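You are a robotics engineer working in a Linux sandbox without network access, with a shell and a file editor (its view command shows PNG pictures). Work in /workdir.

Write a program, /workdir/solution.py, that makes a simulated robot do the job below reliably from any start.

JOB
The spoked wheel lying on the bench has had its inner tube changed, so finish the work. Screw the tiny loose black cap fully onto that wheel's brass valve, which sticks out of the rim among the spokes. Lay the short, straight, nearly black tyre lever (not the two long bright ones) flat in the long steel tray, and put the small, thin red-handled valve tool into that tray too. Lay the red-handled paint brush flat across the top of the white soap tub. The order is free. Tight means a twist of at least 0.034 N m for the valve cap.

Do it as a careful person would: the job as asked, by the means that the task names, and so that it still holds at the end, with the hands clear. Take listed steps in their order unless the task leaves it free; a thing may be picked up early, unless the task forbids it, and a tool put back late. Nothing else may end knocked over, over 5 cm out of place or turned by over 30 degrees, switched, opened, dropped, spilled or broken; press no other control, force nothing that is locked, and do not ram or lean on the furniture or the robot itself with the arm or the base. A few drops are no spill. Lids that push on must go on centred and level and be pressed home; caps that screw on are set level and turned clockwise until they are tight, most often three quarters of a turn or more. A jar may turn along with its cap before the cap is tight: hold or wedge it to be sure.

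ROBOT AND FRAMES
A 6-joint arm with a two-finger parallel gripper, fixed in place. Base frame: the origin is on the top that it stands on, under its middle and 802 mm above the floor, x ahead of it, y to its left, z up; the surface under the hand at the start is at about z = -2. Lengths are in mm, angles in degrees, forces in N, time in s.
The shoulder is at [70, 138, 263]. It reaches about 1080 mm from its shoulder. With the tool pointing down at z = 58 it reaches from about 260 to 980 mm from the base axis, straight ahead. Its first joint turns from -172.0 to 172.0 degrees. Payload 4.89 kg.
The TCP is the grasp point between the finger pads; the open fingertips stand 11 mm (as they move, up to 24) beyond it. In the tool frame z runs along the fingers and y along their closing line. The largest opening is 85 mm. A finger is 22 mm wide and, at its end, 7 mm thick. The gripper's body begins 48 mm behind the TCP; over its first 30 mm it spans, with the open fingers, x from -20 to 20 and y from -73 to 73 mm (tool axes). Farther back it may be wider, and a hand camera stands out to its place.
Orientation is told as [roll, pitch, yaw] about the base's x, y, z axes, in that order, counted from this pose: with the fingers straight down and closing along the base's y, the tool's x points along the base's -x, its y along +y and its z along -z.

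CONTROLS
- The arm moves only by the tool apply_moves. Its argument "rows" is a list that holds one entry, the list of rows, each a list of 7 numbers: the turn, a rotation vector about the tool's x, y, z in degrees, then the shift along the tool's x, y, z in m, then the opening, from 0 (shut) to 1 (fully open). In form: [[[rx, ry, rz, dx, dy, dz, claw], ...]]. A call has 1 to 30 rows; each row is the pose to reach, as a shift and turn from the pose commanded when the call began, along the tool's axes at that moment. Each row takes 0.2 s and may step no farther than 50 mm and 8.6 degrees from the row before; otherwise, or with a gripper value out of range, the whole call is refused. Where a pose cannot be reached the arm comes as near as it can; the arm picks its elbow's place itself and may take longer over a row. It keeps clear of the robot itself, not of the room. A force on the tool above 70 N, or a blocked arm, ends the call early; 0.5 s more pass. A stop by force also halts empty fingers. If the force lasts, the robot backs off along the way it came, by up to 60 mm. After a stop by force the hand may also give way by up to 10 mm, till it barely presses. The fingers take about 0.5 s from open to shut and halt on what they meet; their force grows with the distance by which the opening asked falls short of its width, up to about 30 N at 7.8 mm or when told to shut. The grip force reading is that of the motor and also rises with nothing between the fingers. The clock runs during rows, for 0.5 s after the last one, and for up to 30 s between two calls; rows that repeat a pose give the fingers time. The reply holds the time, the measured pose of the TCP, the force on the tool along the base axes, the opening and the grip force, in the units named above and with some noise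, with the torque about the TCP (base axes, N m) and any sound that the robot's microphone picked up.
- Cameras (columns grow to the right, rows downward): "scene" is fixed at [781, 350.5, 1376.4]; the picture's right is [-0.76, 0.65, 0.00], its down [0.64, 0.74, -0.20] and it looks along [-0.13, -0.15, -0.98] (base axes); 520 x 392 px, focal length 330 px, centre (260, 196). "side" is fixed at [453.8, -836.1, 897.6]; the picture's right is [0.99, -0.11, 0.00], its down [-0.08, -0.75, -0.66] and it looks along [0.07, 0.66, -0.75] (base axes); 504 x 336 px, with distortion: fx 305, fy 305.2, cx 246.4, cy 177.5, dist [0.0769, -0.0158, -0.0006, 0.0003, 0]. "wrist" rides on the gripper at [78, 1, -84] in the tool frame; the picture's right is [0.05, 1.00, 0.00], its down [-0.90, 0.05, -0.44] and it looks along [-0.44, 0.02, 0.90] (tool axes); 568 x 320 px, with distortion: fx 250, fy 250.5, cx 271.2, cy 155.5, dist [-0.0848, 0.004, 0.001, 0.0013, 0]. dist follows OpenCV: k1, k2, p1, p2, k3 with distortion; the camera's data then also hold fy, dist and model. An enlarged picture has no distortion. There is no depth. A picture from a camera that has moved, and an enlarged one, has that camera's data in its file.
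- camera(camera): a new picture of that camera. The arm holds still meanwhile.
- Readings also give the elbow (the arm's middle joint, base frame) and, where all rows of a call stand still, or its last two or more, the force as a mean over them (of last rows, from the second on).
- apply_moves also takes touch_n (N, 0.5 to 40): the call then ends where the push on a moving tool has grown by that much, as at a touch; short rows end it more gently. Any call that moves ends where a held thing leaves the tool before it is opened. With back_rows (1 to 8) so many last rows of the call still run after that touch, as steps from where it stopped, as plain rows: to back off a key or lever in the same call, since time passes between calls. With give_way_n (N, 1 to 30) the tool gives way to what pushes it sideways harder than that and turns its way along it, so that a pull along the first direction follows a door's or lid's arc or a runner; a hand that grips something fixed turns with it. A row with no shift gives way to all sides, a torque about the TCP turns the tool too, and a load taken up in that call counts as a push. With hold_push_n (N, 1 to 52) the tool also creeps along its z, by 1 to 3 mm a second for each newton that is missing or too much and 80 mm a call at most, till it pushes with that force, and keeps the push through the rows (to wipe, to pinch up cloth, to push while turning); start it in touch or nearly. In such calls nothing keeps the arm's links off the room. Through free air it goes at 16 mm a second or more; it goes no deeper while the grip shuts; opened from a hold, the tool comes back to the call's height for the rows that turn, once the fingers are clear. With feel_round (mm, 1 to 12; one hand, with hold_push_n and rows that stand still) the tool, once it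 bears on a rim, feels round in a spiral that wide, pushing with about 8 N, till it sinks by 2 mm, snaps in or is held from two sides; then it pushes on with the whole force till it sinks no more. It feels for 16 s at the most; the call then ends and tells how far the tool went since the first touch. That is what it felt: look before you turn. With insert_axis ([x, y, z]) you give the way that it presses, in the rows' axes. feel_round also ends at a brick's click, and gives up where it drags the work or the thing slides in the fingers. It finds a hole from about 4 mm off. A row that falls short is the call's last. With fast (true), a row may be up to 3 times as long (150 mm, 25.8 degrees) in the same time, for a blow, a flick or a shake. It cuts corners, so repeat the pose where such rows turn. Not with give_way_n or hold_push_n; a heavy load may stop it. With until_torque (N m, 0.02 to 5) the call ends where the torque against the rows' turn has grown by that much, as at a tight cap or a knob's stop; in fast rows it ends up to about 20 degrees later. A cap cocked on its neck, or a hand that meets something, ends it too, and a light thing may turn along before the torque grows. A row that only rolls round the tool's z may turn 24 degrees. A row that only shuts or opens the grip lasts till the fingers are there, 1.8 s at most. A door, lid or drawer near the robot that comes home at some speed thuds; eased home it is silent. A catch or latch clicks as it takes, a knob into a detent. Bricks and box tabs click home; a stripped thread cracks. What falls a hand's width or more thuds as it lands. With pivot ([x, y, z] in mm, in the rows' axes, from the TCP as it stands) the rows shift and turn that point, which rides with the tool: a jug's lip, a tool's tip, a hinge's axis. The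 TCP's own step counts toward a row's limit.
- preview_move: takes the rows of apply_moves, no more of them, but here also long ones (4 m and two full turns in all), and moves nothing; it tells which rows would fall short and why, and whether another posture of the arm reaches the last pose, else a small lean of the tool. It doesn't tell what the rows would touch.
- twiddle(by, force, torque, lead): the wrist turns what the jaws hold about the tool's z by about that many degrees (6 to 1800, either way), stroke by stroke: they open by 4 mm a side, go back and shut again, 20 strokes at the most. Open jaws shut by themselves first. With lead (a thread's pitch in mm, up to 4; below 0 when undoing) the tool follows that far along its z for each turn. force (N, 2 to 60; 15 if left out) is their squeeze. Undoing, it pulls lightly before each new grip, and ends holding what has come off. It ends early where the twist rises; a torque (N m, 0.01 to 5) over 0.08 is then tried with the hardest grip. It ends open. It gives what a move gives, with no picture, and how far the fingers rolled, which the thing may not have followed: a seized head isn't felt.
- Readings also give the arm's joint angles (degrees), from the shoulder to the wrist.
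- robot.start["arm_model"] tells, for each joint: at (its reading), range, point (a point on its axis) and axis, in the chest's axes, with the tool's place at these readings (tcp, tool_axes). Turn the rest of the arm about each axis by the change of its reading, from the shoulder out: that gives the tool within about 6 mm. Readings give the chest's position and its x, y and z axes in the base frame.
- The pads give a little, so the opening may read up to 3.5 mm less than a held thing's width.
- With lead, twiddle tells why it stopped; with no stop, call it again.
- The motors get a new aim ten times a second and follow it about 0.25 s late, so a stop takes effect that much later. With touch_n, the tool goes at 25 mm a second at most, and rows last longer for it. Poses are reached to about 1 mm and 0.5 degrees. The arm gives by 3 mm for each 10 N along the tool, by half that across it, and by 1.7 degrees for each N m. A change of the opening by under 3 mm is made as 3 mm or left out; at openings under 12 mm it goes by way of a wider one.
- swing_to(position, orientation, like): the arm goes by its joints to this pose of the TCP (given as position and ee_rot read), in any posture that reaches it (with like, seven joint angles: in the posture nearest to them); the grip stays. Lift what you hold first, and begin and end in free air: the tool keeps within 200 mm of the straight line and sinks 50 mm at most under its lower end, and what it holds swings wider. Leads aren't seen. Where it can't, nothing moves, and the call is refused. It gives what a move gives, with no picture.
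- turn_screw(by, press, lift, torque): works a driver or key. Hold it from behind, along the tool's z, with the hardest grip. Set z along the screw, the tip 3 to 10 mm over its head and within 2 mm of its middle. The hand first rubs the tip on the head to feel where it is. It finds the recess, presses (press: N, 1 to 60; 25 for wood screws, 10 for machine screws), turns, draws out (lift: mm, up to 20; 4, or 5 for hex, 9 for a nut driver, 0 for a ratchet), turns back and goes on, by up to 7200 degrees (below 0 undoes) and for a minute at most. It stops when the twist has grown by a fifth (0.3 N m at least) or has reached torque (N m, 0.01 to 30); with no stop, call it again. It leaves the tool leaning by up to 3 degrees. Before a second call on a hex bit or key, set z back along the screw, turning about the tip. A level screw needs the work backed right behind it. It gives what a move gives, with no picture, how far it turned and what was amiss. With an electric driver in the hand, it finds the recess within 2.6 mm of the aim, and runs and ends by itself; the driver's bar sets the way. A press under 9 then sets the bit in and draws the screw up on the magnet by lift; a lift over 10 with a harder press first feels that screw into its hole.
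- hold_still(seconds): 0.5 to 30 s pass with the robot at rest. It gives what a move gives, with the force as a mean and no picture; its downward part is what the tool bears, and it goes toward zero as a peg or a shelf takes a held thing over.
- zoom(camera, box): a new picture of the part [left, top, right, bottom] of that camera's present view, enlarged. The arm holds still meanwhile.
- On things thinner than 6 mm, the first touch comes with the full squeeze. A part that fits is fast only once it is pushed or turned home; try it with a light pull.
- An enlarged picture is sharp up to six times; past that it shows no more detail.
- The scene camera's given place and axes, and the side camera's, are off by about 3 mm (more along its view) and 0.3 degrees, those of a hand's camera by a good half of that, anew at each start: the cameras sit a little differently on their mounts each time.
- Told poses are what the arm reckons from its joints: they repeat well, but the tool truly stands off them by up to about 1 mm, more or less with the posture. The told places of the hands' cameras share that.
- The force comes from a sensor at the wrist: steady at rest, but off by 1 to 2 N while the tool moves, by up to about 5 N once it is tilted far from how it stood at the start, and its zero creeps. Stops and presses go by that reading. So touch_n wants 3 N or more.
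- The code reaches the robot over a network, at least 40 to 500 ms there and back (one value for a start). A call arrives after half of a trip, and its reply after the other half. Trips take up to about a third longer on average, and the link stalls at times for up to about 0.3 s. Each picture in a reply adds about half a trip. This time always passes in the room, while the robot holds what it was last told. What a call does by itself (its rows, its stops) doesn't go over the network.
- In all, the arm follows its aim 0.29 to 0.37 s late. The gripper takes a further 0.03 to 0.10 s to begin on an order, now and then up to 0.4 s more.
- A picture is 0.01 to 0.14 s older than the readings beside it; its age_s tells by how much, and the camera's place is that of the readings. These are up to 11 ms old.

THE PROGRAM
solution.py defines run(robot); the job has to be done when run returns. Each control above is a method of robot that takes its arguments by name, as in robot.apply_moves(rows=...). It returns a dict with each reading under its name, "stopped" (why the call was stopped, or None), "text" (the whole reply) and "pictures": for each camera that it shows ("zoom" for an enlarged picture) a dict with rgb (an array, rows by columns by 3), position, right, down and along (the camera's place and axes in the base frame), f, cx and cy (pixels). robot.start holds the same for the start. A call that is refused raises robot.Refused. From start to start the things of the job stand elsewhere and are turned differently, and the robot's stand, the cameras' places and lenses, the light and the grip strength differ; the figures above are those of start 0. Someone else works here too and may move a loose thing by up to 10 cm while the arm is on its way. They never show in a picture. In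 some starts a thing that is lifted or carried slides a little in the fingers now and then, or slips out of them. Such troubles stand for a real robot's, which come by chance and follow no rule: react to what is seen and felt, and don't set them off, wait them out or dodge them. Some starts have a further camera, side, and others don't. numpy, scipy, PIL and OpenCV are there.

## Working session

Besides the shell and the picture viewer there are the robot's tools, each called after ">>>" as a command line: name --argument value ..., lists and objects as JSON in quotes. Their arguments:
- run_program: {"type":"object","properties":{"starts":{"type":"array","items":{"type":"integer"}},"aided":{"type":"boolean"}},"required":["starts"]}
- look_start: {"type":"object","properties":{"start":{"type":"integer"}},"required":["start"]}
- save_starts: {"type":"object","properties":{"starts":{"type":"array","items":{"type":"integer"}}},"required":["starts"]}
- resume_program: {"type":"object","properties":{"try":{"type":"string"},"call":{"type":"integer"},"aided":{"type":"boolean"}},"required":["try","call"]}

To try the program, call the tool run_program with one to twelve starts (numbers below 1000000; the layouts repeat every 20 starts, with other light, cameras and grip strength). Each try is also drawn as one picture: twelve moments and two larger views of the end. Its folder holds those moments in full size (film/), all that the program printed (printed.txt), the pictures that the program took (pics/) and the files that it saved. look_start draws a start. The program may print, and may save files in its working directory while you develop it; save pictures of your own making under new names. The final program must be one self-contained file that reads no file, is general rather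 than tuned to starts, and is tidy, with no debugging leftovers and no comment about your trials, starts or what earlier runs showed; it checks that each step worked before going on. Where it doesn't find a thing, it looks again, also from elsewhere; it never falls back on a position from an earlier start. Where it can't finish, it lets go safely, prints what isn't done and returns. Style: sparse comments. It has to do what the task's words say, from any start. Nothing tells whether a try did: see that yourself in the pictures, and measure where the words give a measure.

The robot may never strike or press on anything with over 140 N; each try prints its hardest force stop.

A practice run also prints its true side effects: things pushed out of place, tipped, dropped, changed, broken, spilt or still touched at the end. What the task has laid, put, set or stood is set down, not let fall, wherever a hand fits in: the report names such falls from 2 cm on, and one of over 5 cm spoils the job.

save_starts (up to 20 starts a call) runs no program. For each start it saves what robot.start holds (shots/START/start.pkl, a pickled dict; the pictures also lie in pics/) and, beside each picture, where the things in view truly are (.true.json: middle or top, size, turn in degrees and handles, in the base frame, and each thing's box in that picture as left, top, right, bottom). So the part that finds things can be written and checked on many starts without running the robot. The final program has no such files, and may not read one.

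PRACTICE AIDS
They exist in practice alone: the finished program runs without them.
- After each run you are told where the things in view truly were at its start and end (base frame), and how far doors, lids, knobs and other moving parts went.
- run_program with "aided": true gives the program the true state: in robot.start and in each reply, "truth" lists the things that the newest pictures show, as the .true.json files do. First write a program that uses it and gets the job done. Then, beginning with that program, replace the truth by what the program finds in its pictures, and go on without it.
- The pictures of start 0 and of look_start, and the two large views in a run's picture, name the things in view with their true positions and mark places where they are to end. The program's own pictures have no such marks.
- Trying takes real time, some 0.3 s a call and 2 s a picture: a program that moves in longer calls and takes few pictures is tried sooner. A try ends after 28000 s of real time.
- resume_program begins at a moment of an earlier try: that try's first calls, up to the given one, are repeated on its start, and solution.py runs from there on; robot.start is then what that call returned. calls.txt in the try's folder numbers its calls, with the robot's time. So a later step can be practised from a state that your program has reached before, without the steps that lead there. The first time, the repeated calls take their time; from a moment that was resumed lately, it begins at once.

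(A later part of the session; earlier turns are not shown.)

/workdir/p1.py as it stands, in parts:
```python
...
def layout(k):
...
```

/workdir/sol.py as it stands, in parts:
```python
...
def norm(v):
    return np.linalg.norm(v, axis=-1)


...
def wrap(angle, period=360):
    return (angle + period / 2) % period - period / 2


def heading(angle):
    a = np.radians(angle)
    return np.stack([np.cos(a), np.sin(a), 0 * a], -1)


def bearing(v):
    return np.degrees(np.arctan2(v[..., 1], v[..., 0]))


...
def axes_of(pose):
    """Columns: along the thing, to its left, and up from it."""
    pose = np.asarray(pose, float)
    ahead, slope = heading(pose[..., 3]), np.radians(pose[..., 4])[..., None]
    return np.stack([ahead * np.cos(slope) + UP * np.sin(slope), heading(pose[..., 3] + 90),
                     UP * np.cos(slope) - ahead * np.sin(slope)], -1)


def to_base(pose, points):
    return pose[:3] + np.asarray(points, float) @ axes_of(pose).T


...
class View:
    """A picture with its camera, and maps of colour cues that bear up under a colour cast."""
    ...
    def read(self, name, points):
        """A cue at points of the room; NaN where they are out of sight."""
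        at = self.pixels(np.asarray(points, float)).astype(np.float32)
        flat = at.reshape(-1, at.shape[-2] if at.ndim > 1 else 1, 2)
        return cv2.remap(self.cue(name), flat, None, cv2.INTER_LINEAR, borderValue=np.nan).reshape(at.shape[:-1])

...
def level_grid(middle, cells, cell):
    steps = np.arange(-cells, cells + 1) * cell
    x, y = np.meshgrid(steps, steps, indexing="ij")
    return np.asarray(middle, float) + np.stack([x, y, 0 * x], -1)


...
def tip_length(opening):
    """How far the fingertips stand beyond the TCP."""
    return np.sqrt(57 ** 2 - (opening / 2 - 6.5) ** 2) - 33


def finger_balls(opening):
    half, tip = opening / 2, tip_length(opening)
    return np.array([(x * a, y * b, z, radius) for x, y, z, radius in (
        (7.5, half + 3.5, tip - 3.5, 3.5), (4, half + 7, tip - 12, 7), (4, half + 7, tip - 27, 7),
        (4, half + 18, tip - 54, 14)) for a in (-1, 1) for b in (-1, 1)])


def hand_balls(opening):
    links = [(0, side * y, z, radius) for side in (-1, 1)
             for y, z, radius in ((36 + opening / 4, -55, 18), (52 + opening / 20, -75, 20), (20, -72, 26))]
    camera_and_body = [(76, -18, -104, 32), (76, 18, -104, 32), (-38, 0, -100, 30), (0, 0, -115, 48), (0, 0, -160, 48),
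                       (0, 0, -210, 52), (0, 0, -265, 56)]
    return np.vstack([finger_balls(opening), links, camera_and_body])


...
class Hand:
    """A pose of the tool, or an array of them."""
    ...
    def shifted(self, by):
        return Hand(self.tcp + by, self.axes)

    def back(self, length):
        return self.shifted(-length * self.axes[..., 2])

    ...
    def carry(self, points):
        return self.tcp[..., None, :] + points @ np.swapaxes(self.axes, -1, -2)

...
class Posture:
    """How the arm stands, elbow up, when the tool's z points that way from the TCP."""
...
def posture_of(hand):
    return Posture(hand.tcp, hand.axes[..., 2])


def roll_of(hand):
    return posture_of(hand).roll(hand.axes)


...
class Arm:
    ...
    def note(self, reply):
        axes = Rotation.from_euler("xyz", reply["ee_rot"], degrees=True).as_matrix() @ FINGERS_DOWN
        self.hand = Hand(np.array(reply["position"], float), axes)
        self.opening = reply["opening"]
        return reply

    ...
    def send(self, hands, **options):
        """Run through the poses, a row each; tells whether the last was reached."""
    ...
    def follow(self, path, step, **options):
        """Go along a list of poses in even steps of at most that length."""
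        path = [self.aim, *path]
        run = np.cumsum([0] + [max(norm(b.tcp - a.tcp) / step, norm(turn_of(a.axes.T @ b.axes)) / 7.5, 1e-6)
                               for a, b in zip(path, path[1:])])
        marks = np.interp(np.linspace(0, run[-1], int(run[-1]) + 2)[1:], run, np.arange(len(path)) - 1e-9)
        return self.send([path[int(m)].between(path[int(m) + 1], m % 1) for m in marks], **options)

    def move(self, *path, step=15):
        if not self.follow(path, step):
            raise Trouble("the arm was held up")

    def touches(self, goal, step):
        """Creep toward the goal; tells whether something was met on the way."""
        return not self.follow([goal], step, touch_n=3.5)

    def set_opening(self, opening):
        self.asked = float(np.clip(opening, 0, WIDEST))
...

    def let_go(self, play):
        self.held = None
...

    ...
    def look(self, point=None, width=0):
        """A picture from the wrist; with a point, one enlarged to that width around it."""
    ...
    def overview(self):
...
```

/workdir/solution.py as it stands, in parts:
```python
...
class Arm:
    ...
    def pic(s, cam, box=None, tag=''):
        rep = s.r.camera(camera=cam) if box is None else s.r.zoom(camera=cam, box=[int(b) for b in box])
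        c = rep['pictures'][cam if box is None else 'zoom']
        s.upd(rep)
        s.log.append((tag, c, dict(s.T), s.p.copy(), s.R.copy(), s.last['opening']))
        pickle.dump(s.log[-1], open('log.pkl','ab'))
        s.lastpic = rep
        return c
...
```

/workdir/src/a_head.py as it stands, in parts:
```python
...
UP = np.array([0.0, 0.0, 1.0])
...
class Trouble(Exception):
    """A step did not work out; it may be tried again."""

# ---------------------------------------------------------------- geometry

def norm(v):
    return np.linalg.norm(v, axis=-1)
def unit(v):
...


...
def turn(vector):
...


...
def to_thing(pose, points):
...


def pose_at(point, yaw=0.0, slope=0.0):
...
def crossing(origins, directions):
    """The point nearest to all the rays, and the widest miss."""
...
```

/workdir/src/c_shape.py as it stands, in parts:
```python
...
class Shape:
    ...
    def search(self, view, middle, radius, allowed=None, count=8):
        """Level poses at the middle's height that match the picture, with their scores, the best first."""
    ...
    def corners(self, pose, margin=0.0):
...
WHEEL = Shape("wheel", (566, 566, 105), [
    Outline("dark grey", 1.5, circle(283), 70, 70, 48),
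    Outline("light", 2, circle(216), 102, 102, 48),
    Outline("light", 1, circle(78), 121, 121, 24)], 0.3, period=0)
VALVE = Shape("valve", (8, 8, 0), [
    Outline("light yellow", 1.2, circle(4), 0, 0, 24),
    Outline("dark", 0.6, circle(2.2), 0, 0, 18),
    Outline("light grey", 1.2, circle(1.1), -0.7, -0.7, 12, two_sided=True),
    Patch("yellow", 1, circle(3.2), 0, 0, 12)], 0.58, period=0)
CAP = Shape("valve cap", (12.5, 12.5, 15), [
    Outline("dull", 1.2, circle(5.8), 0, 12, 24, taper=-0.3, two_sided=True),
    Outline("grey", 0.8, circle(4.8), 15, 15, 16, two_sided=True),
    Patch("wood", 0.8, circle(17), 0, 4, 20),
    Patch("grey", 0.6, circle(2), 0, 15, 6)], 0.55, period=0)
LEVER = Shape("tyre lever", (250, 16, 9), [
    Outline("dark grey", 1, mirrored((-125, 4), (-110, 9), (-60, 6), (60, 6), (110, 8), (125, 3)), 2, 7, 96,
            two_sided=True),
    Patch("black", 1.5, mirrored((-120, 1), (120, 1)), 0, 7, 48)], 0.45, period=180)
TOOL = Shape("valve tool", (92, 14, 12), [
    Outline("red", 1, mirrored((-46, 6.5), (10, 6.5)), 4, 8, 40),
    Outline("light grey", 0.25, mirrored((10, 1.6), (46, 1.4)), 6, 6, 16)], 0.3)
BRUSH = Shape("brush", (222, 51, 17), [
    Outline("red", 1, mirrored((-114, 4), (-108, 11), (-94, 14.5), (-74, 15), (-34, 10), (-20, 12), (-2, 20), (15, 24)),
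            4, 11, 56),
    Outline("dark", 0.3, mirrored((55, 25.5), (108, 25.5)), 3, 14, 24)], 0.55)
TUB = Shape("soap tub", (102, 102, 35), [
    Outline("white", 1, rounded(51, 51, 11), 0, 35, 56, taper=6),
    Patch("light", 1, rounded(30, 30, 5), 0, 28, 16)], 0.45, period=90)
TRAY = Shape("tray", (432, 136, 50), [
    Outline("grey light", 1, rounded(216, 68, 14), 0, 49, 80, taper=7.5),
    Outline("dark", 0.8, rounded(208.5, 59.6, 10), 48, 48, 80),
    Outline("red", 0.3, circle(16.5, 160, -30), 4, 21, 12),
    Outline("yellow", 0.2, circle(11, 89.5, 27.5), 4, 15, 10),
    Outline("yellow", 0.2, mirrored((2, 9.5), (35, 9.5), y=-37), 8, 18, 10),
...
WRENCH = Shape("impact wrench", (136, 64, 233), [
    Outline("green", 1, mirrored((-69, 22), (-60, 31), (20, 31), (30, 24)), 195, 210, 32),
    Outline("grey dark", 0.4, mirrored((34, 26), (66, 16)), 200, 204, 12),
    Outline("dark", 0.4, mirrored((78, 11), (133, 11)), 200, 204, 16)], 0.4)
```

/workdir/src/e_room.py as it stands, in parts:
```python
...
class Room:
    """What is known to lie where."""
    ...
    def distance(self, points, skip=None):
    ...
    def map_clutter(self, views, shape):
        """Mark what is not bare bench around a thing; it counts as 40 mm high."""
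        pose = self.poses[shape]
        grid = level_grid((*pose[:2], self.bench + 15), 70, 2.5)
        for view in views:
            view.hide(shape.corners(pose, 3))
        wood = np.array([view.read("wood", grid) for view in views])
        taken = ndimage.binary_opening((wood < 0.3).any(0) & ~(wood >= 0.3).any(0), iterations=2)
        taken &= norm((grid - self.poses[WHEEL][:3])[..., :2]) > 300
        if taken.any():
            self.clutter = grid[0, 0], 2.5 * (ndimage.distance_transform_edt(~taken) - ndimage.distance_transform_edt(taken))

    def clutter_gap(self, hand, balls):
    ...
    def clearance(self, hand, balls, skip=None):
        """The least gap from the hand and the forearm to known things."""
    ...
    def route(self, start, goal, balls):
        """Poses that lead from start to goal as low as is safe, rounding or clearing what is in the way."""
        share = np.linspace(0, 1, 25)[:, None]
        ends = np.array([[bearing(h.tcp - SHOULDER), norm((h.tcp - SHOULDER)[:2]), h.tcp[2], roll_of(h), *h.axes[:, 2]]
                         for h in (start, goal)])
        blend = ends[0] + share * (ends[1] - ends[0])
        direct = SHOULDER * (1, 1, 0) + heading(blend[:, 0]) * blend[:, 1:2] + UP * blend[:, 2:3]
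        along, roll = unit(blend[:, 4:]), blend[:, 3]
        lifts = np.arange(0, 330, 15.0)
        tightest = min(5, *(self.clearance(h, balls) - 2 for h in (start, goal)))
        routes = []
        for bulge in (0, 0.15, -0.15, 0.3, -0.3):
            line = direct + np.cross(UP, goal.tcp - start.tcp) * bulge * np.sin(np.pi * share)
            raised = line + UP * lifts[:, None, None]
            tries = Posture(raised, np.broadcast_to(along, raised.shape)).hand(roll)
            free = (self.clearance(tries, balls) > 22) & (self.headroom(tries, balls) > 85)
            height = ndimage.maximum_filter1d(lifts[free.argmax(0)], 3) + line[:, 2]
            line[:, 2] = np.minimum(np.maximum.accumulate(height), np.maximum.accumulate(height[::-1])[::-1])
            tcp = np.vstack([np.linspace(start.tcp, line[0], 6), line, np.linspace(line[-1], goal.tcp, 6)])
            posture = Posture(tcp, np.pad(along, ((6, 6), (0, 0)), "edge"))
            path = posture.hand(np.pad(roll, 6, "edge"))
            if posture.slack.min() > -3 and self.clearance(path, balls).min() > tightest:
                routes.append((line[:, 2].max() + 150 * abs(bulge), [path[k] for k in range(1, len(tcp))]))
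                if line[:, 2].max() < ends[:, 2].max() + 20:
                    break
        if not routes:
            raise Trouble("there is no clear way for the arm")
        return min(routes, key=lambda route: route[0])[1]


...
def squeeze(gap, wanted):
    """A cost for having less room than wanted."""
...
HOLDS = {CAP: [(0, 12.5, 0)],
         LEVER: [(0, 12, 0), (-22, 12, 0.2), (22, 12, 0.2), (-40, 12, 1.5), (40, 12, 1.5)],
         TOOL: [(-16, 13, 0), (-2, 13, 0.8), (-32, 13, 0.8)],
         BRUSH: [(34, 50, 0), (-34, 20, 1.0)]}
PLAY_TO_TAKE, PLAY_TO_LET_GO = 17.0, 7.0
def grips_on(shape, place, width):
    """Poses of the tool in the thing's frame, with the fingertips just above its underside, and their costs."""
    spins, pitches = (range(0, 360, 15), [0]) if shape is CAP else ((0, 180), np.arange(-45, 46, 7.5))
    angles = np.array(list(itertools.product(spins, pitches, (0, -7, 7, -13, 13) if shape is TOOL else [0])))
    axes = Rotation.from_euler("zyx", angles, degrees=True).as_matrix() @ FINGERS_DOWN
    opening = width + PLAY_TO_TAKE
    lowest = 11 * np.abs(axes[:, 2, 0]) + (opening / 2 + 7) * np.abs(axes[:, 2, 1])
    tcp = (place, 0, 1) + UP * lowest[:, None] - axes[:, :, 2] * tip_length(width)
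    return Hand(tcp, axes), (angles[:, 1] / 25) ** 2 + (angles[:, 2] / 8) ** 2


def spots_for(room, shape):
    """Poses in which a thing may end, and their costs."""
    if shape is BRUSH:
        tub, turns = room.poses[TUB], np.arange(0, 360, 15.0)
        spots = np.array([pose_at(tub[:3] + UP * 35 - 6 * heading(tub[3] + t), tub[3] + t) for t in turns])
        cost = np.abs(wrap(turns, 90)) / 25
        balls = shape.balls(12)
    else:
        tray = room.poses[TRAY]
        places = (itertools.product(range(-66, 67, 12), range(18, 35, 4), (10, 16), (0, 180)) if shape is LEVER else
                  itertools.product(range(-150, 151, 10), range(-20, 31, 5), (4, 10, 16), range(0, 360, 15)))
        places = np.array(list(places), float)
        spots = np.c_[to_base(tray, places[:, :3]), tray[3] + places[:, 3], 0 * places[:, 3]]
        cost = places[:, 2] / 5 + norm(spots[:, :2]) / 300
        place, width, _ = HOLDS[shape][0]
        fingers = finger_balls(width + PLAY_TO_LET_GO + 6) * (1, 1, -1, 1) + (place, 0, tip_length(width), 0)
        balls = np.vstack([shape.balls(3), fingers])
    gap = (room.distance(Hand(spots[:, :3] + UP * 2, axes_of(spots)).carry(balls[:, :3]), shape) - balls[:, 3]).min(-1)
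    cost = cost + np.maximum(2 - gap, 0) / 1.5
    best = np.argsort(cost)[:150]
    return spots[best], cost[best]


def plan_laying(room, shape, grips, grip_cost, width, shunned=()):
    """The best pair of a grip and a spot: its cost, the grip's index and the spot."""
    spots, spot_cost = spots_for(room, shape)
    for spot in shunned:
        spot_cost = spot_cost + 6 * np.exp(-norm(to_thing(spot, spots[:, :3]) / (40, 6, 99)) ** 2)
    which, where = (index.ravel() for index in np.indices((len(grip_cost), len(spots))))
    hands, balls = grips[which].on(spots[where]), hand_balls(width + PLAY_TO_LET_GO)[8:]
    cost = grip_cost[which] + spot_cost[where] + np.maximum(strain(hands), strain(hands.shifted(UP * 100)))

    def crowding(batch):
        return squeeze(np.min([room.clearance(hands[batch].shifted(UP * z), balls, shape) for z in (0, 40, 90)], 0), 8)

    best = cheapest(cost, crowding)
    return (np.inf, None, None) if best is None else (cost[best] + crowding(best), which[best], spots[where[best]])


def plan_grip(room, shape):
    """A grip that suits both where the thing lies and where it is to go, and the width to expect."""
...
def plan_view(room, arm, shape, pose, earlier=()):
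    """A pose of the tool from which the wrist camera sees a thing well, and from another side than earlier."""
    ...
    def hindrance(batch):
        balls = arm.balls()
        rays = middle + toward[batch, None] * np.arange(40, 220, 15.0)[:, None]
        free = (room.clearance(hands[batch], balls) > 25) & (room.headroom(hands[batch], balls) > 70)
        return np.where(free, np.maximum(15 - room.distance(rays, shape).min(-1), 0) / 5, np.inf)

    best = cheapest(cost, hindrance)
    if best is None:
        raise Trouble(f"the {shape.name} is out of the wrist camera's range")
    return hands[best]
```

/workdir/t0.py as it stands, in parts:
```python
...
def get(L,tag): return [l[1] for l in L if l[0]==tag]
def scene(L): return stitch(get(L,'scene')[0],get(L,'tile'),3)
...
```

```bash
cd /workdir && python - <<'E'
s=open('/workdir/src/e_room.py').read()
a=s.index("def spots_for"); b=s.index("def plan_laying")
s=s[:a]+'''def spots_for(room, shape):
    """Poses in which a thing may end, and their costs."""
    place, width, _ = HOLDS[shape][0]
    fingers = finger_balls(width + PLAY_TO_LET_GO)[:12] * (1, 1, -1, 1) + (place, 0, tip_length(width), 0)
    if shape is BRUSH:
        target, balls = room.poses[TUB], shape.balls(12)
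        local = np.array([(*(UP * 35 - 6 * heading(yaw)), yaw) for yaw in range(0, 360, 15)])
        cost = np.abs(wrap(local[:, 3], 90)) / 25
    elif shape is LEVER:
        target, balls = room.poses[TRAY], shape.balls(3)
        local = np.array([(u, v, 10 if u < -55 else 16, yaw)
                          for u in range(-62, 63, 31) for v in (20, 24, 28) for yaw in (0, 180)], float)
        cost = local[:, 2] / 4 + np.abs(local[:, 1] - 24) / 8
    else:
        target, balls = room.poses[TRAY], shape.balls()[:8]
        gaps = [(u, v, 10) for u in (-82, -74) for v in (-8, -5, -2)] + [(u, v, 4) for u in (108, 116) for v in (-8, -4)]
        local = np.array([(*(gap - place * heading(yaw + end)), yaw + end)
                          for gap in gaps + [(22, 0, 14)] for yaw in (-10, 0, 10, 20) for end in (0, 180)])
        cost = np.abs(wrap(local[:, 3], 180)) / 25
    spots = np.c_[to_base(target, local[:, :3]), target[3] + local[:, 3], 0 * cost]
    balls = np.vstack([balls, fingers])
    gap = np.min([room.distance(Hand(spots[:, :3] + UP * z, axes_of(spots)).carry(balls[:, :3]), shape) - balls[:, 3]
                  for z in (3, 13)], (0, 2))
    return spots, cost + np.maximum(3 - gap, 0) / 2


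'''+s[b:]
open('/workdir/src/e_room.py','w').write(s)
E
time (python p1.py 0 > o0.txt & python p1.py 1 > o1.txt; wait); cat o0.txt o1.txt | sort -n | sed 's/| rush.*//; s/|  cap[^|]*//'
```

```text
 0 | ever u-40 p22 r0 q-77 c29 s99 >[-62, 24, 10] y0 q-41 c-0 s26 | tool u-16 p30 r-6 q18 c17 s89 >[-66, -5, 10] y0 q138 c12 s27 
 1 | ever u-22 p22 r0 q-76 c26 s99 >[-62, 24, 10] y0 q-53 c-0 s20 | tool u-16 p-22 r6 q-3 c61 s99 >[-98, -2, 10] y170 q137 c11 s22 
 2 | ever u-22 p22 r0 q-70 c24 s99 >[-31, 24, 16] y0 q-61 c6 s45 | tool u-2 p-7 r7 q-14 c38 s71 >[-98, -8, 10] y-180 q118 c8 s31 
 3 | ever u-0 p15 r0 q-67 c12 s99 >[-31, 24, 16] y0 q-44 c7 s38 | tool u-2 p-15 r13 q88 c6 s99 >[-98, -8, 10] y-180 q-48 c8 s99 
 4 | ever u-0 p15 r0 q-63 c12 s99 >[62, 24, 16] y-180 q-45 c7 s39 | tool u-16 p-15 r7 q60 c9 s99 >[38, 0, 14] y0 q-42 c9 s36 
 5 | ever u-0 p15 r0 q-65 c14 s99 >[-31, 24, 16] y0 q-35 c7 s33 | tool u-16 p-7 r0 q34 c4 s99 >[-98, -5, 10] y170 q-27 c8 s38 
 6 | ever u-22 p15 r0 q-65 c23 s99 >[-31, 24, 16] y0 q-42 c7 s32 | tool u-16 p-15 r0 q-5 c22 s99 >[-98, -8, 10] y-180 q135 c7 s38 
 7 | ever u22 p-22 r0 q-43 c8 s99 >[-31, 24, 16] y-180 q98 c6 s29 | tool u-16 p-15 r7 q57 c21 s99 >[-98, -5, 10] y170 q-71 c8 s34 
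 8 | ever u0 p0 r0 q-90 c9 s99 >[62, 24, 16] y0 q-50 c7 s99 | tool u-16 p-22 r0 q-77 c7 s99 >[-66, -2, 10] y0 q-51 c8 s99 
 9 | ever u-22 p30 r0 q-83 c28 s99 >[-31, 24, 16] y0 q-58 c3 s21 | tool u-16 p22 r-6 q-43 c72 s72 >[-66, -11, 10] y-10 q130 c7 s26 
10 | ever u-22 p7 r0 q-82 c22 s99 >[-31, 24, 16] y0 q-47 c8 s47 | tool u-16 p7 r0 q89 c60 s99 >[-66, -8, 10] y0 q-50 c7 s49 
11 | ever u-22 p22 r0 q-64 c26 s99 >[-31, 24, 16] y0 q-46 c6 s48 | tool u-16 p-15 r-0 q-76 c20 s99 >[-98, -5, 10] y170 q-38 c8 s33 
12 | ever u-22 p15 r0 q-63 c23 s99 >[-31, 24, 16] y0 q-35 c7 s42 | tool u-16 p-7 r7 q34 c12 s99 >[-98, -8, 10] y-180 q-37 c8 s39 
13 | ever u-0 p15 r0 q-61 c14 s99 >[62, 24, 16] y-180 q-39 c7 s40 | tool u-16 p22 r0 q98 c14 s99 >[6, 0, 14] y-180 q-36 c11 s42 
14 | ever u-0 p7 r0 q-64 c8 s99 >[-31, 24, 16] y0 q-41 c8 s55 | tool u-16 p0 r0 q20 c20 s99 >[-98, -8, 10] y-180 q-43 c7 s51 
15 | ever u-22 p7 r0 q-67 c23 s99 >[62, 24, 16] y-180 q-55 c8 s50 | FAIL valve tool
16 | ever u-22 p22 r0 q-71 c26 s99 >[-31, 24, 16] y0 q-49 c6 s43 | tool u-16 p-15 r7 q-9 c10 s99 >[-98, -8, 10] y-180 q-51 c8 s39 
17 | ever u0 p0 r0 q-63 c7 s99 >[31, 24, 16] y-180 q-53 c7 s57 | tool u-16 p-15 r-7 q-47 c5 s37 >[-66, -11, 10] y-10 q-39 c9 s35 
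18 | ever u-22 p22 r0 q-73 c24 s99 >[-62, 24, 10] y0 q-45 c-0 s26 | tool u-16 p30 r0 q27 c14 s99 >[-66, -5, 10] y0 q-46 c7 s27 
19 | ever u-22 p15 r0 q-62 c25 s99 >[-31, 24, 16] y0 q-36 c7 s46 | tool u-16 p-7 r7 q-31 c34 s73 >[-98, -8, 10] y-180 q143 c8 s42 
real	0m5.708s
user	0m10.818s
sys	0m0.331s
```

```bash
cd /workdir && cat > p2.py <<'E'
from p1 import *
room=layout(15); w=room.poses[WHEEL]; t=room.poses[TOOL]; print(w,t,room.poses[CAP],room.poses[TRAY])
print([round(norm((to_base(t,(u,0,0))-w[:3])[:2])) for u in (-46,-16,10,46)], wrap(t[3]-bearing(t[:3]-w[:3])))
del room.poses[LEVER], room.poses[CAP]
for place in (-2,6):
  for spin in (0,180):
    for pitch in (15,22,30,37,45,52):
      o=[]
      for roll in (-13,-7,0,7,13):
        axes=Rotation.from_euler('zyx',[spin,pitch,roll],degrees=True).as_matrix()@FINGERS_DOWN
        low=11*abs(axes[2,0])+22*abs(axes[2,1]); h=Hand((place,0,1)+UP*low-axes[:,2]*24,axes).on(t); b=hand_balls(30)
        d=room.distance(h.carry(b[:,:3]),TOOL)-b[:,3]; o.append('%.0f(%d)'%(d.min(),d.argmin()))
      print(place,spin,pitch,round(axes[0,2],2),*o,'q',roll_of(h).round(),'slack',posture_of(h).slack.round(),posture_of(h.back(110)).slack.round())
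E
python p2.py
```

```text
[ 460. -188.   -9.   43.    0.] [705. -73.  -9.  61.   0.] [743. -10.  -9.  41.   0.] [1000.   49.   -9. -137.    0.]
[235, 258, 279, 309] 35.85521436932106
-2 0 15 -0.26 -43(19) -39(19) -34(19) -33(15) -30(15) q -75.0 slack 190.0 145.0
-2 0 22 -0.37 -35(19) -31(19) -27(15) -27(15) -25(15) q -72.0 slack 177.0 127.0
-2 0 30 -0.5 -25(19) -23(19) -21(15) -21(15) -19(15) q -69.0 slack 161.0 106.0
-2 0 37 -0.6 -17(15) -17(15) -16(15) -16(15) -14(15) q -65.0 slack 147.0 87.0
-2 0 45 -0.71 -10(15) -10(15) -9(15) -10(15) -9(15) q -61.0 slack 132.0 66.0
-2 0 52 -0.79 -4(15) -4(15) -4(15) -5(15) -7(17) q -56.0 slack 117.0 48.0
-2 180 15 -0.26 -43(16) -39(16) -34(16) -33(12) -30(12) q 105.0 slack 190.0 145.0
-2 180 22 -0.37 -35(16) -31(16) -27(12) -27(12) -25(12) q 108.0 slack 177.0 127.0
-2 180 30 -0.5 -25(16) -23(16) -21(12) -21(12) -19(12) q 111.0 slack 161.0 106.0
-2 180 37 -0.6 -17(12) -17(12) -16(12) -16(12) -14(12) q 115.0 slack 147.0 87.0
-2 180 45 -0.71 -10(12) -10(12) -9(12) -10(12) -9(12) q 119.0 slack 132.0 66.0
-2 180 52 -0.79 -4(12) -4(12) -4(12) -5(12) -7(20) q 124.0 slack 117.0 48.0
6 0 15 -0.26 -36(19) -32(19) -28(19) -26(15) -24(15) q -74.0 slack 186.0 141.0
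6 0 22 -0.37 -27(19) -24(19) -21(15) -20(15) -18(15) q -72.0 slack 173.0 122.0
6 0 30 -0.5 -18(19) -16(15) -15(15) -14(15) -12(15) q -68.0 slack 157.0 101.0
6 0 37 -0.6 -11(15) -11(15) -9(15) -9(15) -7(15) q -65.0 slack 143.0 83.0
6 0 45 -0.71 -4(15) -4(15) -3(15) -3(15) -3(16) q -60.0 slack 127.0 61.0
6 0 52 -0.79 2(15) 2(15) 3(15) 0(17) -6(17) q -56.0 slack 112.0 43.0
6 180 15 -0.26 -36(16) -32(16) -28(16) -26(12) -24(12) q 106.0 slack 186.0 141.0
6 180 22 -0.37 -27(16) -24(16) -21(12) -20(12) -18(12) q 108.0 slack 173.0 122.0
6 180 30 -0.5 -18(16) -16(12) -15(12) -14(12) -12(12) q 112.0 slack 157.0 101.0
6 180 37 -0.6 -11(12) -11(12) -9(12) -9(12) -7(12) q 115.0 slack 143.0 83.0
6 180 45 -0.71 -4(12) -4(12) -3(12) -3(12) -3(19) q 120.0 slack 127.0 61.0
6 180 52 -0.79 2(12) 2(12) 3(12) 0(20) -6(20) q 124.0 slack 112.0 43.0
```

```bash
cd /workdir && python - <<'E'
s=open('/workdir/src/e_room.py').read()
s=s.replace("TOOL: [(-16, 13, 0), (-2, 13, 0.8), (-32, 13, 0.8)]","TOOL: [(-16, 13, 0), (0, 13, 0.8), (-34, 13, 0.8), (34, 3, 6)]")
s=s.replace('''    tcp = (place, 0, 1) + UP * lowest[:, None] - axes[:, :, 2] * tip_length(width)
''','''    tcp = np.c_[place + 11 * axes[:, 0, 2], 0 * lowest, 1 + lowest] - axes[:, :, 2] * tip_length(width)
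''')
s=s.replace('''    place, width, _ = HOLDS[shape][0]
    fingers = finger_balls(width + PLAY_TO_LET_GO)[:12] * (1, 1, -1, 1) + (place, 0, tip_length(width), 0)
''','').replace("(gap - place * heading(yaw + end))","(gap + 16 * heading(yaw + end))").replace("    balls = np.vstack([balls, fingers])\n","")
s=s.replace("hand_balls(width + PLAY_TO_LET_GO)[8:]","hand_balls(width + PLAY_TO_LET_GO)")
s=s.replace('''        return squeeze(np.min([room.clearance(hands[batch].shifted(UP * z), balls, shape) for z in (0, 40, 90)], 0), 8)
''','''        tips = np.min([room.clearance(hands[batch].shifted(UP * z), balls[:8], shape) for z in (3, 13)], 0)
        rest = np.min([room.clearance(hands[batch].shifted(UP * z), balls[8:], shape) for z in (3, 40, 90)], 0)
        return np.maximum(3 - tips, 0) / 2 + squeeze(rest, 10)
''')
open('/workdir/src/e_room.py','w').write(s)
s=open('/workdir/src/c_shape.py').read()
s=s.replace("4, 8, 40),","4, 8, 40, two_sided=True),")
open('/workdir/src/c_shape.py','w').write(s)
E
cat > src/f_job.py <<'E'
# ---------------------------------------------------------------- the job

VALVE_HEIGHT = 111.5
CAP_OUT = 4.5
CAP_TORQUE = 0.06


def upright(tcp, roll):
    return Posture(np.asarray(tcp, float), -UP).hand(np.float64(roll))


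class Job:
    def __init__(self, robot):
        self.robot, self.arm, self.room = robot, Arm(robot), Room()
        self.poses = self.room.poses
        self.scene, self.scene_error = View(robot.start["pictures"]["scene"]), np.zeros(3)
        self.valve = None

    def travel(self, goal):
        self.arm.move(*self.room.route(self.arm.aim, goal, self.arm.balls()), step=22 if self.arm.held else 32)

    def from_hub(self, points):
        return norm((points - self.poses[WHEEL][:3])[..., :2])

    # Finding things

    def survey(self, swing):
        """Move the arm aside by that angle and take a sharp picture of the whole bench."""
        wheels = self.in_scene(WHEEL)
        angle = swing + (bearing(wheels[0][1][:3] - SHOULDER) if wheels else 0)
        self.travel(upright(SHOULDER + 470 * heading(np.clip(angle, -90, 90)) + UP * 120, 0))
        self.scene = self.arm.overview()
        self.scene.eye += self.scene_error

    def in_scene(self, shape):
        """Scores and poses of what may be that thing in the scene camera's picture."""
        middle = np.array([550, 100, self.room.bench])
        if shape is LEVER:
            return (shape.search(self.scene, self.poses[WHEEL][:3] + UP * 108, 300, lambda p: self.from_hub(p) < 250)[:2]
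                    + shape.search(self.scene, middle, 700, lambda p: (self.from_hub(p) > 250) & (norm(p) > 400))[:2])
        if shape in (CAP, TOOL):
            return shape.search(self.scene, middle, 700, lambda p: (self.from_hub(p) > 240) & (abs(norm(p) - 720) < 440))[:3]
        return shape.search(self.scene, middle, 750)[:2]

    def sight(self, shape, view, guess):
        """The pose of a thing near the guess in one picture, or None."""
        heights = [guess[2]] + ([self.room.bench + h for h in (0, 35, 70, 105)] if shape in HOLDS else [])
        best = shape.least_score, None
        for height in heights:
            matches = shape.search(view, np.array([*guess[:2], height]), 135, count=4)
            best = max([best, *matches], key=lambda match: match[0])
            if best[0] > 1.25 * shape.least_score:
                break
        return best[1]

    def examine(self, shape, guess):
        """Look at a thing from two sides and note its pose; tells whether it was there."""
        views, sightings = [], []
        while len(views) < (5 if sightings else 2):
            self.travel(plan_view(self.room, self.arm, shape, guess, views[-2:]))
            views.append(self.arm.look())
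            pose = self.sight(shape, views[-1], guess)
            if pose is None:
                continue
            guess = pose
            sightings.append((views[-1], pose))
            if len(sightings) > 1 and self.settle(shape, *zip(*sightings[-2:])):
                return True
        return False

    def settle(self, shape, views, poses):
        point, miss = crossing([v.eye for v in views], [p[:3] - v.eye for v, p in zip(views, poses)])
        spread = [1.5 + shape.size[0] / 60, 2, 3, 1, 3 * (shape in (LEVER, BRUSH, TOOL))]
        starts = [poses[1]] + ([pose_at(point, poses[1][3])] if miss < 6 and -25 < point[2] < 140 else [])
        score, pose = max((shape.fit(views, start, spread) for start in starts), key=lambda match: match[0])
        if score < shape.least_score:
            return False
        if shape is not LEVER and pose[2] < self.room.bench + 4:
            pose = shape.fit(views, pose_at((*pose[:2], self.room.bench), pose[3]), [2, 2, 0, 1, 0])[1]
        self.poses[shape] = pose
        self.room.map_clutter(views, shape)
        return True

    def guesses(self, shape):
        if shape in self.poses:
            yield self.poses[shape]
        for swing in (-55, 55):
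            self.survey(swing)
            yield from (pose for score, pose in self.in_scene(shape) if score > shape.least_score / 2)
        for angle in range(-90, 121, 35):
            yield pose_at(self.poses[WHEEL][:3] + 380 * heading(bearing(self.poses[WHEEL][:3]) + angle))

    def locate(self, shape):
        for guess in self.guesses(shape):
            try:
                if self.examine(shape, guess):
                    return
            except OutOfReach:
                continue
        self.poses.pop(shape, None)
        raise Trouble(f"the {shape.name} was not found")

    def still_there(self, shape):
        view, pose = self.arm.look(), self.poses[shape]
        score, now = shape.fit([view], pose, [3, 2, 0, 1, 0])
        return score > 0.7 * shape.least_score and abs(to_thing(pose, now[:3])[1]) < 4

    def get_bearings(self):
        """A rough map from the scene camera, then the valve and the wheel from close by."""
        for swing in (-55, 55):
            self.survey(swing)
            for shape in (WHEEL, WRENCH, TRAY, TUB, BRUSH, LEVER, TOOL, CAP):
                matches = self.in_scene(shape) if shape is WHEEL or WHEEL in self.poses else []
                if shape not in self.poses and matches and matches[0][0] > 0.6 * shape.least_score:
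                    self.poses[shape] = matches[0][1]
            if all(shape in self.poses for shape in (WHEEL, TRAY, TUB)):
                break
        if WHEEL not in self.poses:
            raise Trouble("the wheel was not found")
        self.find_valve()
        rough = self.poses[WHEEL]
        self.room.bench = self.valve[2] - VALVE_HEIGHT
        if self.examine(WHEEL, rough):
            self.scene_error += (self.poses[WHEEL] - rough)[:3]
            for shape in self.poses.keys() - {WHEEL}:
                self.poses[shape][:3] += (self.poses[WHEEL] - rough)[:3]

    def find_valve(self):
        """Try the brassiest spots just inside the rim."""
        grid = level_grid(self.poses[WHEEL][:3] + UP * 100, 140, 1.5)
        yellow = np.nan_to_num(self.scene.read("yellow", grid))
        brass = ndimage.gaussian_filter(yellow - ndimage.grey_opening(yellow, 13), 2.5) * (abs(self.from_hub(grid) - 175) < 22)
        peaks = np.argwhere((brass == ndimage.maximum_filter(brass, 41)) & (brass > 0))
        for i, j in sorted(peaks, key=lambda at: -brass[tuple(at)])[:6]:
            point = grid[i, j] + UP * (VALVE_HEIGHT - 100)
            self.travel(upright(point + UP * 110, 0))
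            matches = VALVE.search(self.arm.look(point, 170), point, 45, count=5)
            if matches and matches[0][0] > 0.85 * VALVE.least_score and self.measure_valve(matches[0][1][:3]):
                return
        raise Trouble("the valve was not found")

    def measure_valve(self, point):
        """Sight the valve's mouth from all round, which also shows how the camera sits on its mount."""
        rays = []
        self.arm.lens_error = np.zeros(6)
        for roll, lean, height in ((-40, 0, 90), (-120, 0, 55), (-40, 20, 55), (40, 0, 55), (120, 20, 55)):
            self.travel(Hand(point, upright(point, roll).axes @ turn([0, lean, 0])).back(height))
            view = self.arm.look(point, 64)
            matches = VALVE.search(view, point, 15, count=3)
            if matches and matches[0][0] > VALVE.least_score:
                rays.append((view.eye, unit(matches[0][1][:3] - view.eye), self.arm.hand.axes))
                point = crossing(*list(zip(*rays))[:2])[0] if len(rays) > 1 else matches[0][1][:3]
        if len(rays) < 4:
            return False

        def misses(x):
            return np.concatenate([np.cross(x[:3] - eye - axes @ x[3:6], turn(axes @ x[6:]) @ way) / 0.15
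                                   for eye, way, axes in rays] + [x[3:6] / 2, x[6:] / 0.2])

        result = least_squares(misses, np.r_[point, np.zeros(6)])
        if np.abs(result.fun).max() > 5:
            return False
        self.valve, self.arm.lens_error = result.x[:3], result.x[3:]
        return True

    # Taking and laying down

    def take(self, shape):
        arm, room = self.arm, self.room
        for _ in range(4):
            self.locate(shape)
            grip, width = plan_grip(room, shape)
            hand = grip.on(self.poses[shape])
            self.travel(hand.back(110))
            arm.move(hand.back(60))
            if self.still_there(shape):
                break
            arm.move(hand.back(110))
        else:
            raise Trouble(f"the {shape.name} could not be made out from close by")
        pose, lean = self.poses[shape], -hand.axes[2, 2]
        on_bench = pose[2] < room.bench + 4
        arm.set_opening(width + PLAY_TO_TAKE)
        if arm.touches(hand.back(10), 4):
            raise Trouble(f"something is in the way of the {shape.name}")
        if arm.touches(hand.back(-(9 if on_bench else 3) / lean), 1.2):
            short = arm.hand.tcp[2] - hand.tcp[2]
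            if short > 4.5:
                raise Trouble(f"the fingers did not get down beside the {shape.name}")
            if on_bench:
                pose[2] += short + 1
            arm.move(hand.back((short + (CAP_OUT if shape is CAP else 1.5)) / lean
                               + tip_length(width) - tip_length(arm.opening)))
        arm.set_opening(0)
        if abs(arm.opening - width + 1) > 4.5:
            arm.let_go(PLAY_TO_TAKE)
            raise Trouble(f"the fingers missed the {shape.name}")
        arm.held, arm.held_width = shape, width
        arm.grip = Hand(to_thing(pose, arm.hand.tcp), grip.axes)
        arm.grip.tcp -= grip.axes[:, 1] * ((arm.grip.tcp - grip.tcp) @ grip.axes[:, 1])
        del self.poses[shape]
        arm.move(arm.aim.back(15), step=4)
        arm.move(arm.aim.back(65), step=12)

    def lay(self, shape, target):
        arm, shunned = self.arm, []
        self.locate(target)
        for attempt in range(5):
            spot = plan_laying(self.room, shape, arm.grip[None], np.zeros(1), arm.held_width, shunned)[2]
            if spot is None:
                raise Trouble(f"the {target.name} is out of reach with this grip")
            hand = arm.grip.on(spot)
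            self.travel(hand.shifted(UP * 90))
            if not self.still_there(target):
                self.locate(target)
                continue
            if not arm.touches(hand.shifted(UP * 14), 5):
                arm.touches(hand.shifted(UP * -16), 1.2)
            short = arm.hand.tcp[2] - hand.tcp[2]
            if -14 < short < 8 + 2 * attempt:
                self.poses[shape] = spot + (0, 0, min(short, 0), 0, 0)
                arm.let_go(PLAY_TO_LET_GO + 1)
                arm.move(arm.aim.shifted(UP * 20), step=4)
                arm.move(arm.aim.shifted(UP * 70))
                return
            shunned.append(spot)
            arm.move(hand.shifted(UP * 90))
            self.locate(target)
        raise Trouble(f"the {shape.name} found no rest at the {target.name}")

    def lies_right(self, shape, target):
        pose = self.poses[shape]
        middle, ends = to_thing(self.poses[target], pose[:3]), to_thing(self.poses[target], shape.corners(pose))
        if target is TUB:
            return norm(middle[:2]) < 28 and abs(middle[2] - 35) < 10 and abs(pose[4]) < 8
        return (np.abs(ends) < (212, 64, 55)).all() and (shape is TOOL or abs(pose[4]) < 6)

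    def put_away(self, shape, target):
        if target not in self.poses:
            self.locate(target)
        self.take(shape)
        self.lay(shape, target)
        self.arm.set_opening(WIDEST)
        self.locate(shape)
        if not self.lies_right(shape, target):
            raise Trouble(f"the {shape.name} does not lie as it should")

    # The cap

    def fit_cap(self):
        arm = self.arm
        self.take(CAP)
        seat = upright(self.valve + UP * arm.grip.tcp[2], 0)
        self.travel(seat.back(45))
        arm.look(seat.tcp + UP * 10, 90)
        if not arm.touches(seat.back(8), 4):
            arm.touches(seat.back(-6), 1)
        arm.send([arm.aim] * 10, hold_push_n=6, feel_round=3)
        for _ in range(3):
            reply = arm.note(arm.call("twiddle", by=1080, force=15, torque=CAP_TORQUE, lead=0.8))
            arm.aim, arm.asked, arm.held = arm.hand, arm.opening, None
            if abs(reply["fingers rolled"]) < 20:
                break
        arm.move(arm.aim.back(50), step=8)
        arm.set_opening(WIDEST)
        for roll in (-50, 50):
            self.travel(upright(self.valve + UP * 65, roll))
            arm.look(self.valve, 64)

    # The whole

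    def recover(self):
        arm = self.arm
        if arm.held:
            arm.touches(arm.aim.shifted(UP * -300), 3)
            self.poses[arm.held] = pose_at((*arm.hand.tcp[:2], self.room.bench))
            arm.let_go(PLAY_TO_TAKE)
        arm.follow([arm.aim.back(np.clip(130 - arm.aim.tcp[2], 20, 110))], 10)
        arm.set_opening(WIDEST)

    def attempt(self, step, *arguments):
        for _ in range(4):
            try:
                step(*arguments)
                return True
            except Trouble as trouble:
                print(f"Trouble: {trouble}.")
                self.recover()
        return False


def run(robot):
    job = Job(robot)
    if job.attempt(job.get_bearings):
        job.attempt(job.put_away, LEVER, TRAY)
        job.attempt(job.fit_cap)
        job.attempt(job.put_away, TOOL, TRAY)
        job.attempt(job.put_away, BRUSH, TUB)
E
python - <<'E'
s=open('/workdir/src/a_head.py').read()
s=s.replace('''

# ---------------------------------------------------------------- geometry''','''

class OutOfReach(Trouble):
    """The arm has no safe way to a pose."""


# ---------------------------------------------------------------- geometry''')
open('/workdir/src/a_head.py','w').write(s)
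s=open('/workdir/src/e_room.py').read()
s=s.replace('raise Trouble("there is no','raise OutOfReach("there is no').replace('raise Trouble(f"the {shape.name} is out of the wrist','raise OutOfReach(f"the {shape.name} is out of the wrist')
s=s.replace('''        if taken.any():
            self.clutter = grid[0, 0], 2.5 * (ndimage.distance_transform_edt(~taken) - ndimage.distance_transform_edt(taken))
''','''        field = 2.5 * (ndimage.distance_transform_edt(~taken) - ndimage.distance_transform_edt(taken))
        self.clutter = (grid[0, 0], field) if taken.any() else None
''')
open('/workdir/src/e_room.py','w').write(s)
E
cat > dev.py <<'E'


# ---- development logging
import pickle, time, traceback
np.set_printoptions(precision=1, suppress=True, linewidth=200)
_run = run
def run(robot):
    LOG = open('log.txt', 'w'); N = [0, 0]; JOB = []
    def log(*a): print(*a, file=LOG, flush=True)
    def show(x):
        if isinstance(x, Shape): return x.name
        if isinstance(x, Hand): return 'H%s z%s' % (x.tcp, (x.axes[..., 2] * 100).round().astype(int))
        if isinstance(x, (tuple, list)): return '(' + ', '.join(show(y) for y in x[:4]) + ')'
        if isinstance(x, (float, np.floating)): return '%.2f' % x
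        if isinstance(x, (View, Room, Arm, Job)): return '.'
        return str(x)
    call = Arm.call
    def call2(self, control, **k):
        r = call(self, control, **k); N[0] += 1
        if control in ('camera', 'zoom'):
            p = list(r['pictures'].values())[0]
            pickle.dump(dict(n=N[0], cam=k['camera'], pic=p, hand=(self.hand.tcp, self.hand.axes), opening=self.opening, err=self.lens_error,
                             held=self.held and self.held.name, grip=self.grip and (self.grip.tcp, self.grip.axes), stack=[f.name for f in traceback.extract_stack() if f.name != 'g'][-6:-1],
                             poses={s.name: q.copy() for s, q in JOB[0].poses.items()}, valve=JOB[0].valve, bench=JOB[0].room.bench, truth=r.get('truth')), open('log.pkl', 'ab'))
            if k['camera'] != 'scene': log('    #%d pic %d' % (N[0], N[1]))
            N[1] += 1
        else:
            o = {a: b for a, b in k.items() if a != 'rows'}
            log('    #%d' % N[0], control[:7], len(k['rows'][0]) if 'rows' in k else '', o or '', r['position'], r['ee_rot'], 'F', r['wrist_force'], 'o', r['opening'], 'STOP ' + r['stopped'] if r['stopped'] else '',
                r['text'].replace('\n', '|') if control == 'twiddle' or 'feel_round' in k else '')
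        return r
    Arm.call = call2
    def wrapped(f, name, before):
        def g(*a, **k):
            if before: log('>>', name, show(a[1:]))
            try: r = f(*a, **k)
            except Trouble as e: log('!!', name, e); raise
            if not before: log(' ', name, show(a[1:3]) if name != 'fit' else a[0].name + str(len(a[1])), '->', show(r))
            return r
        return g
    init = Job.__init__
    def init2(self, r): JOB.append(self); init(self, r)
    Job.__init__ = init2
    for n, f in list(vars(Job).items()):
        if callable(f) and n not in ('__init__', 'travel', 'from_hub', 'guesses', 'attempt'):
            setattr(Job, n, wrapped(f, n, n in ('take', 'lay', 'put_away', 'fit_cap', 'recover', 'locate', 'survey', 'get_bearings')))
    fit = Shape.fit; fit2 = wrapped(fit, 'fit', False)
    Shape.fit = lambda *a: (fit if traceback.extract_stack(limit=2)[0].name in ('search', '<listcomp>') else fit2)(*a)
    globals()['plan_grip'] = wrapped(plan_grip, 'plan_grip', False)
    t0 = time.process_time()
    _run(robot)
    log('END cpu', round(time.process_time() - t0), 'calls', N, 'valve', JOB[0].valve, 'bench', JOB[0].room.bench, JOB[0].arm.lens_error)
E
cat > mk.sh <<'E'
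#!/bin/sh
cat src/[a-z]_*.py > solution.py
[ "$1" = final ] || cat dev.py >> solution.py
python -c "import ast;ast.parse(open('solution.py').read())"
E
chmod +x mk.sh; ./mk.sh; (python p1.py 0 > o0.txt & python p1.py 1 > o1.txt; wait); cat o0.txt o1.txt | sort -n | sed 's/| rush.*//; s/|  cap[^|]*//; s/| ever[^|]*//' | grep -E '^( 0| 3| 5|15)|FAIL'
```

```text
 0 | tool u-11 p30 r-6 q18 c13 s94 >[-66, -5, 10] y0 q138 c12 s22 
 3 | tool u-3 p-15 r13 q88 c5 s99 >[-98, -8, 10] y-180 q-48 c12 s99 
 5 | tool u-17 p-7 r0 q34 c5 s99 >[-98, -5, 10] y-180 q-38 c10 s35 
15 | tool u29 p-30 r0 q117 c6 s99 >[38, 0, 14] y0 q-55 c8 s99 
```

>>> run_program --starts '[2]'

```text
start 2: the program ran to its end; ended at 510 s after 261 calls; force stops 0; side effects: none; picture: runs/008_start2/film.png
truly, at the start (base frame, mm): worn tyre lever middle [614.0, -6.0, 109.0], turned 45.0 degrees; steel tray top [1043.0, 123.0, 0.0], turned 55.0 degrees; rear wheel middle [473.0, -148.0, 68.0], turned 45.0 degrees; red valve tool middle [865.0, -125.0, 2.0], turned -7.0 degrees; long steel tray middle [1043.0, 123.0, 21.0], turned 55.0 degrees; soap brush middle [872.0, 438.0, 4.0], turned -128.0 degrees; tyre soap tub middle [307.0, 187.0, 13.0], turned 54.0 degrees; third length of the rear tyre bead middle [427.0, 79.0, 92.0], turned to -0.0 degrees (shut 0.0, open 85.0); second length of the rear tyre bead middle [517.0, 80.0, 92.0], turned to -0.0 degrees (shut 0.0, open 85.0); fourth length of the rear tyre bead middle [343.0, 44.0, 92.0], turned to -0.0 degrees (shut 0.0, open 85.0); sprocket nut middle [473.0, -109.0, 121.0], turned 45.0 degrees; first length of the rear tyre bead middle [601.0, 46.0, 92.0], turned to -0.0 degrees (shut 0.0, open 85.0); fifth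 length of the rear tyre bead middle [279.0, -20.0, 92.0], turned to -0.0 degrees (shut 0.0, open 85.0); sprocket nut middle [434.0, -149.0, 121.0], turned 45.0 degrees; rear sprocket middle [473.0, -148.0, 114.0], turned 45.0 degrees; sprocket nut middle [512.0, -148.0, 121.0], turned 45.0 degrees
truly, at the end (base frame, mm): worn tyre lever middle [1009.0, 114.0, 12.0], turned 55.0 degrees; steel tray top [1043.0, 123.0, 0.0], turned 55.0 degrees; rear wheel middle [473.0, -148.0, 68.0], turned 45.0 degrees; red valve tool middle [984.0, 44.0, 12.0], turned -136.0 degrees; long steel tray middle [1043.0, 123.0, 21.0], turned 55.0 degrees; soap brush middle [183.0, 231.0, 4.0], turned 63.0 degrees; tyre soap tub middle [307.0, 187.0, 13.0], turned 54.0 degrees; fourth length of the rear tyre bead middle [343.0, 44.0, 92.0], turned to -0.0 degrees (shut 0.0, open 85.0); third length of the rear tyre bead middle [427.0, 79.0, 92.0], turned to -0.0 degrees (shut 0.0, open 85.0); fifth length of the rear tyre bead middle [279.0, -20.0, 92.0], turned to -0.0 degrees (shut 0.0, open 85.0); cordless impact wrench middle [451.0, 473.0, 140.0], turned 98.0 degrees; battery pack middle [453.0, 463.0, 23.0], turned 98.0 degrees; second length of the rear tyre bead middle [517.0, 80.0, 92.0], turned to -0.0 degrees (shut 0.0, open 85.0); sixth length of the rear tyre bead middle [245.0, -104.0, 92.0], turned to -0.0 degrees (shut 0.0, open 85.0); impact socket middle [438.0, 573.0, 198.0], turned to -0.0 degrees (shut 0.0, open 360.0)
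truly, parts that move: third length of the rear tyre bead turns from 0 (shut) to 85 (open) degrees: -0 at the start, -0 to -0 on the way, -0 at the end; second length of the rear tyre bead turns from 0 (shut) to 85 (open) degrees: -0 at the start, -0 to -0 on the way, -0 at the end; fourth length of the rear tyre bead turns from 0 (shut) to 85 (open) degrees: -0 at the start, -0 to -0 on the way, -0 at the end; first length of the rear tyre bead turns from 0 (shut) to 85 (open) degrees: -0 at the start, -0 to -0 on the way, -0 at the end; fifth length of the rear tyre bead turns from 0 (shut) to 85 (open) degrees: -0 at the start, -0 to -0 on the way, -0 at the end; ninth length of the rear tyre bead turns from 0 (shut) to 85 (open) degrees: -0 at the start, -0 to -0 on the way, -0 at the end; eighth length of the rear tyre bead turns from 0 (shut) to 85 (open) degrees: -0 at the start, -0 to -0 on the way, -0 at the end; tenth length of the rear tyre bead turns from 0 (shut) to 85 (open) degrees: -0 at the start, -0 to -0 on the way, -0 at the end
Trouble: the arm was held up.
Trouble: the arm was held up.
Trouble: the arm was held up.
Trouble: the arm was held up.
Trouble: the arm was held up.
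Trouble: the brush found no rest at the soap tub.
Trouble: the brush slipped out of the fingers.
Trouble: the arm was held up.
```

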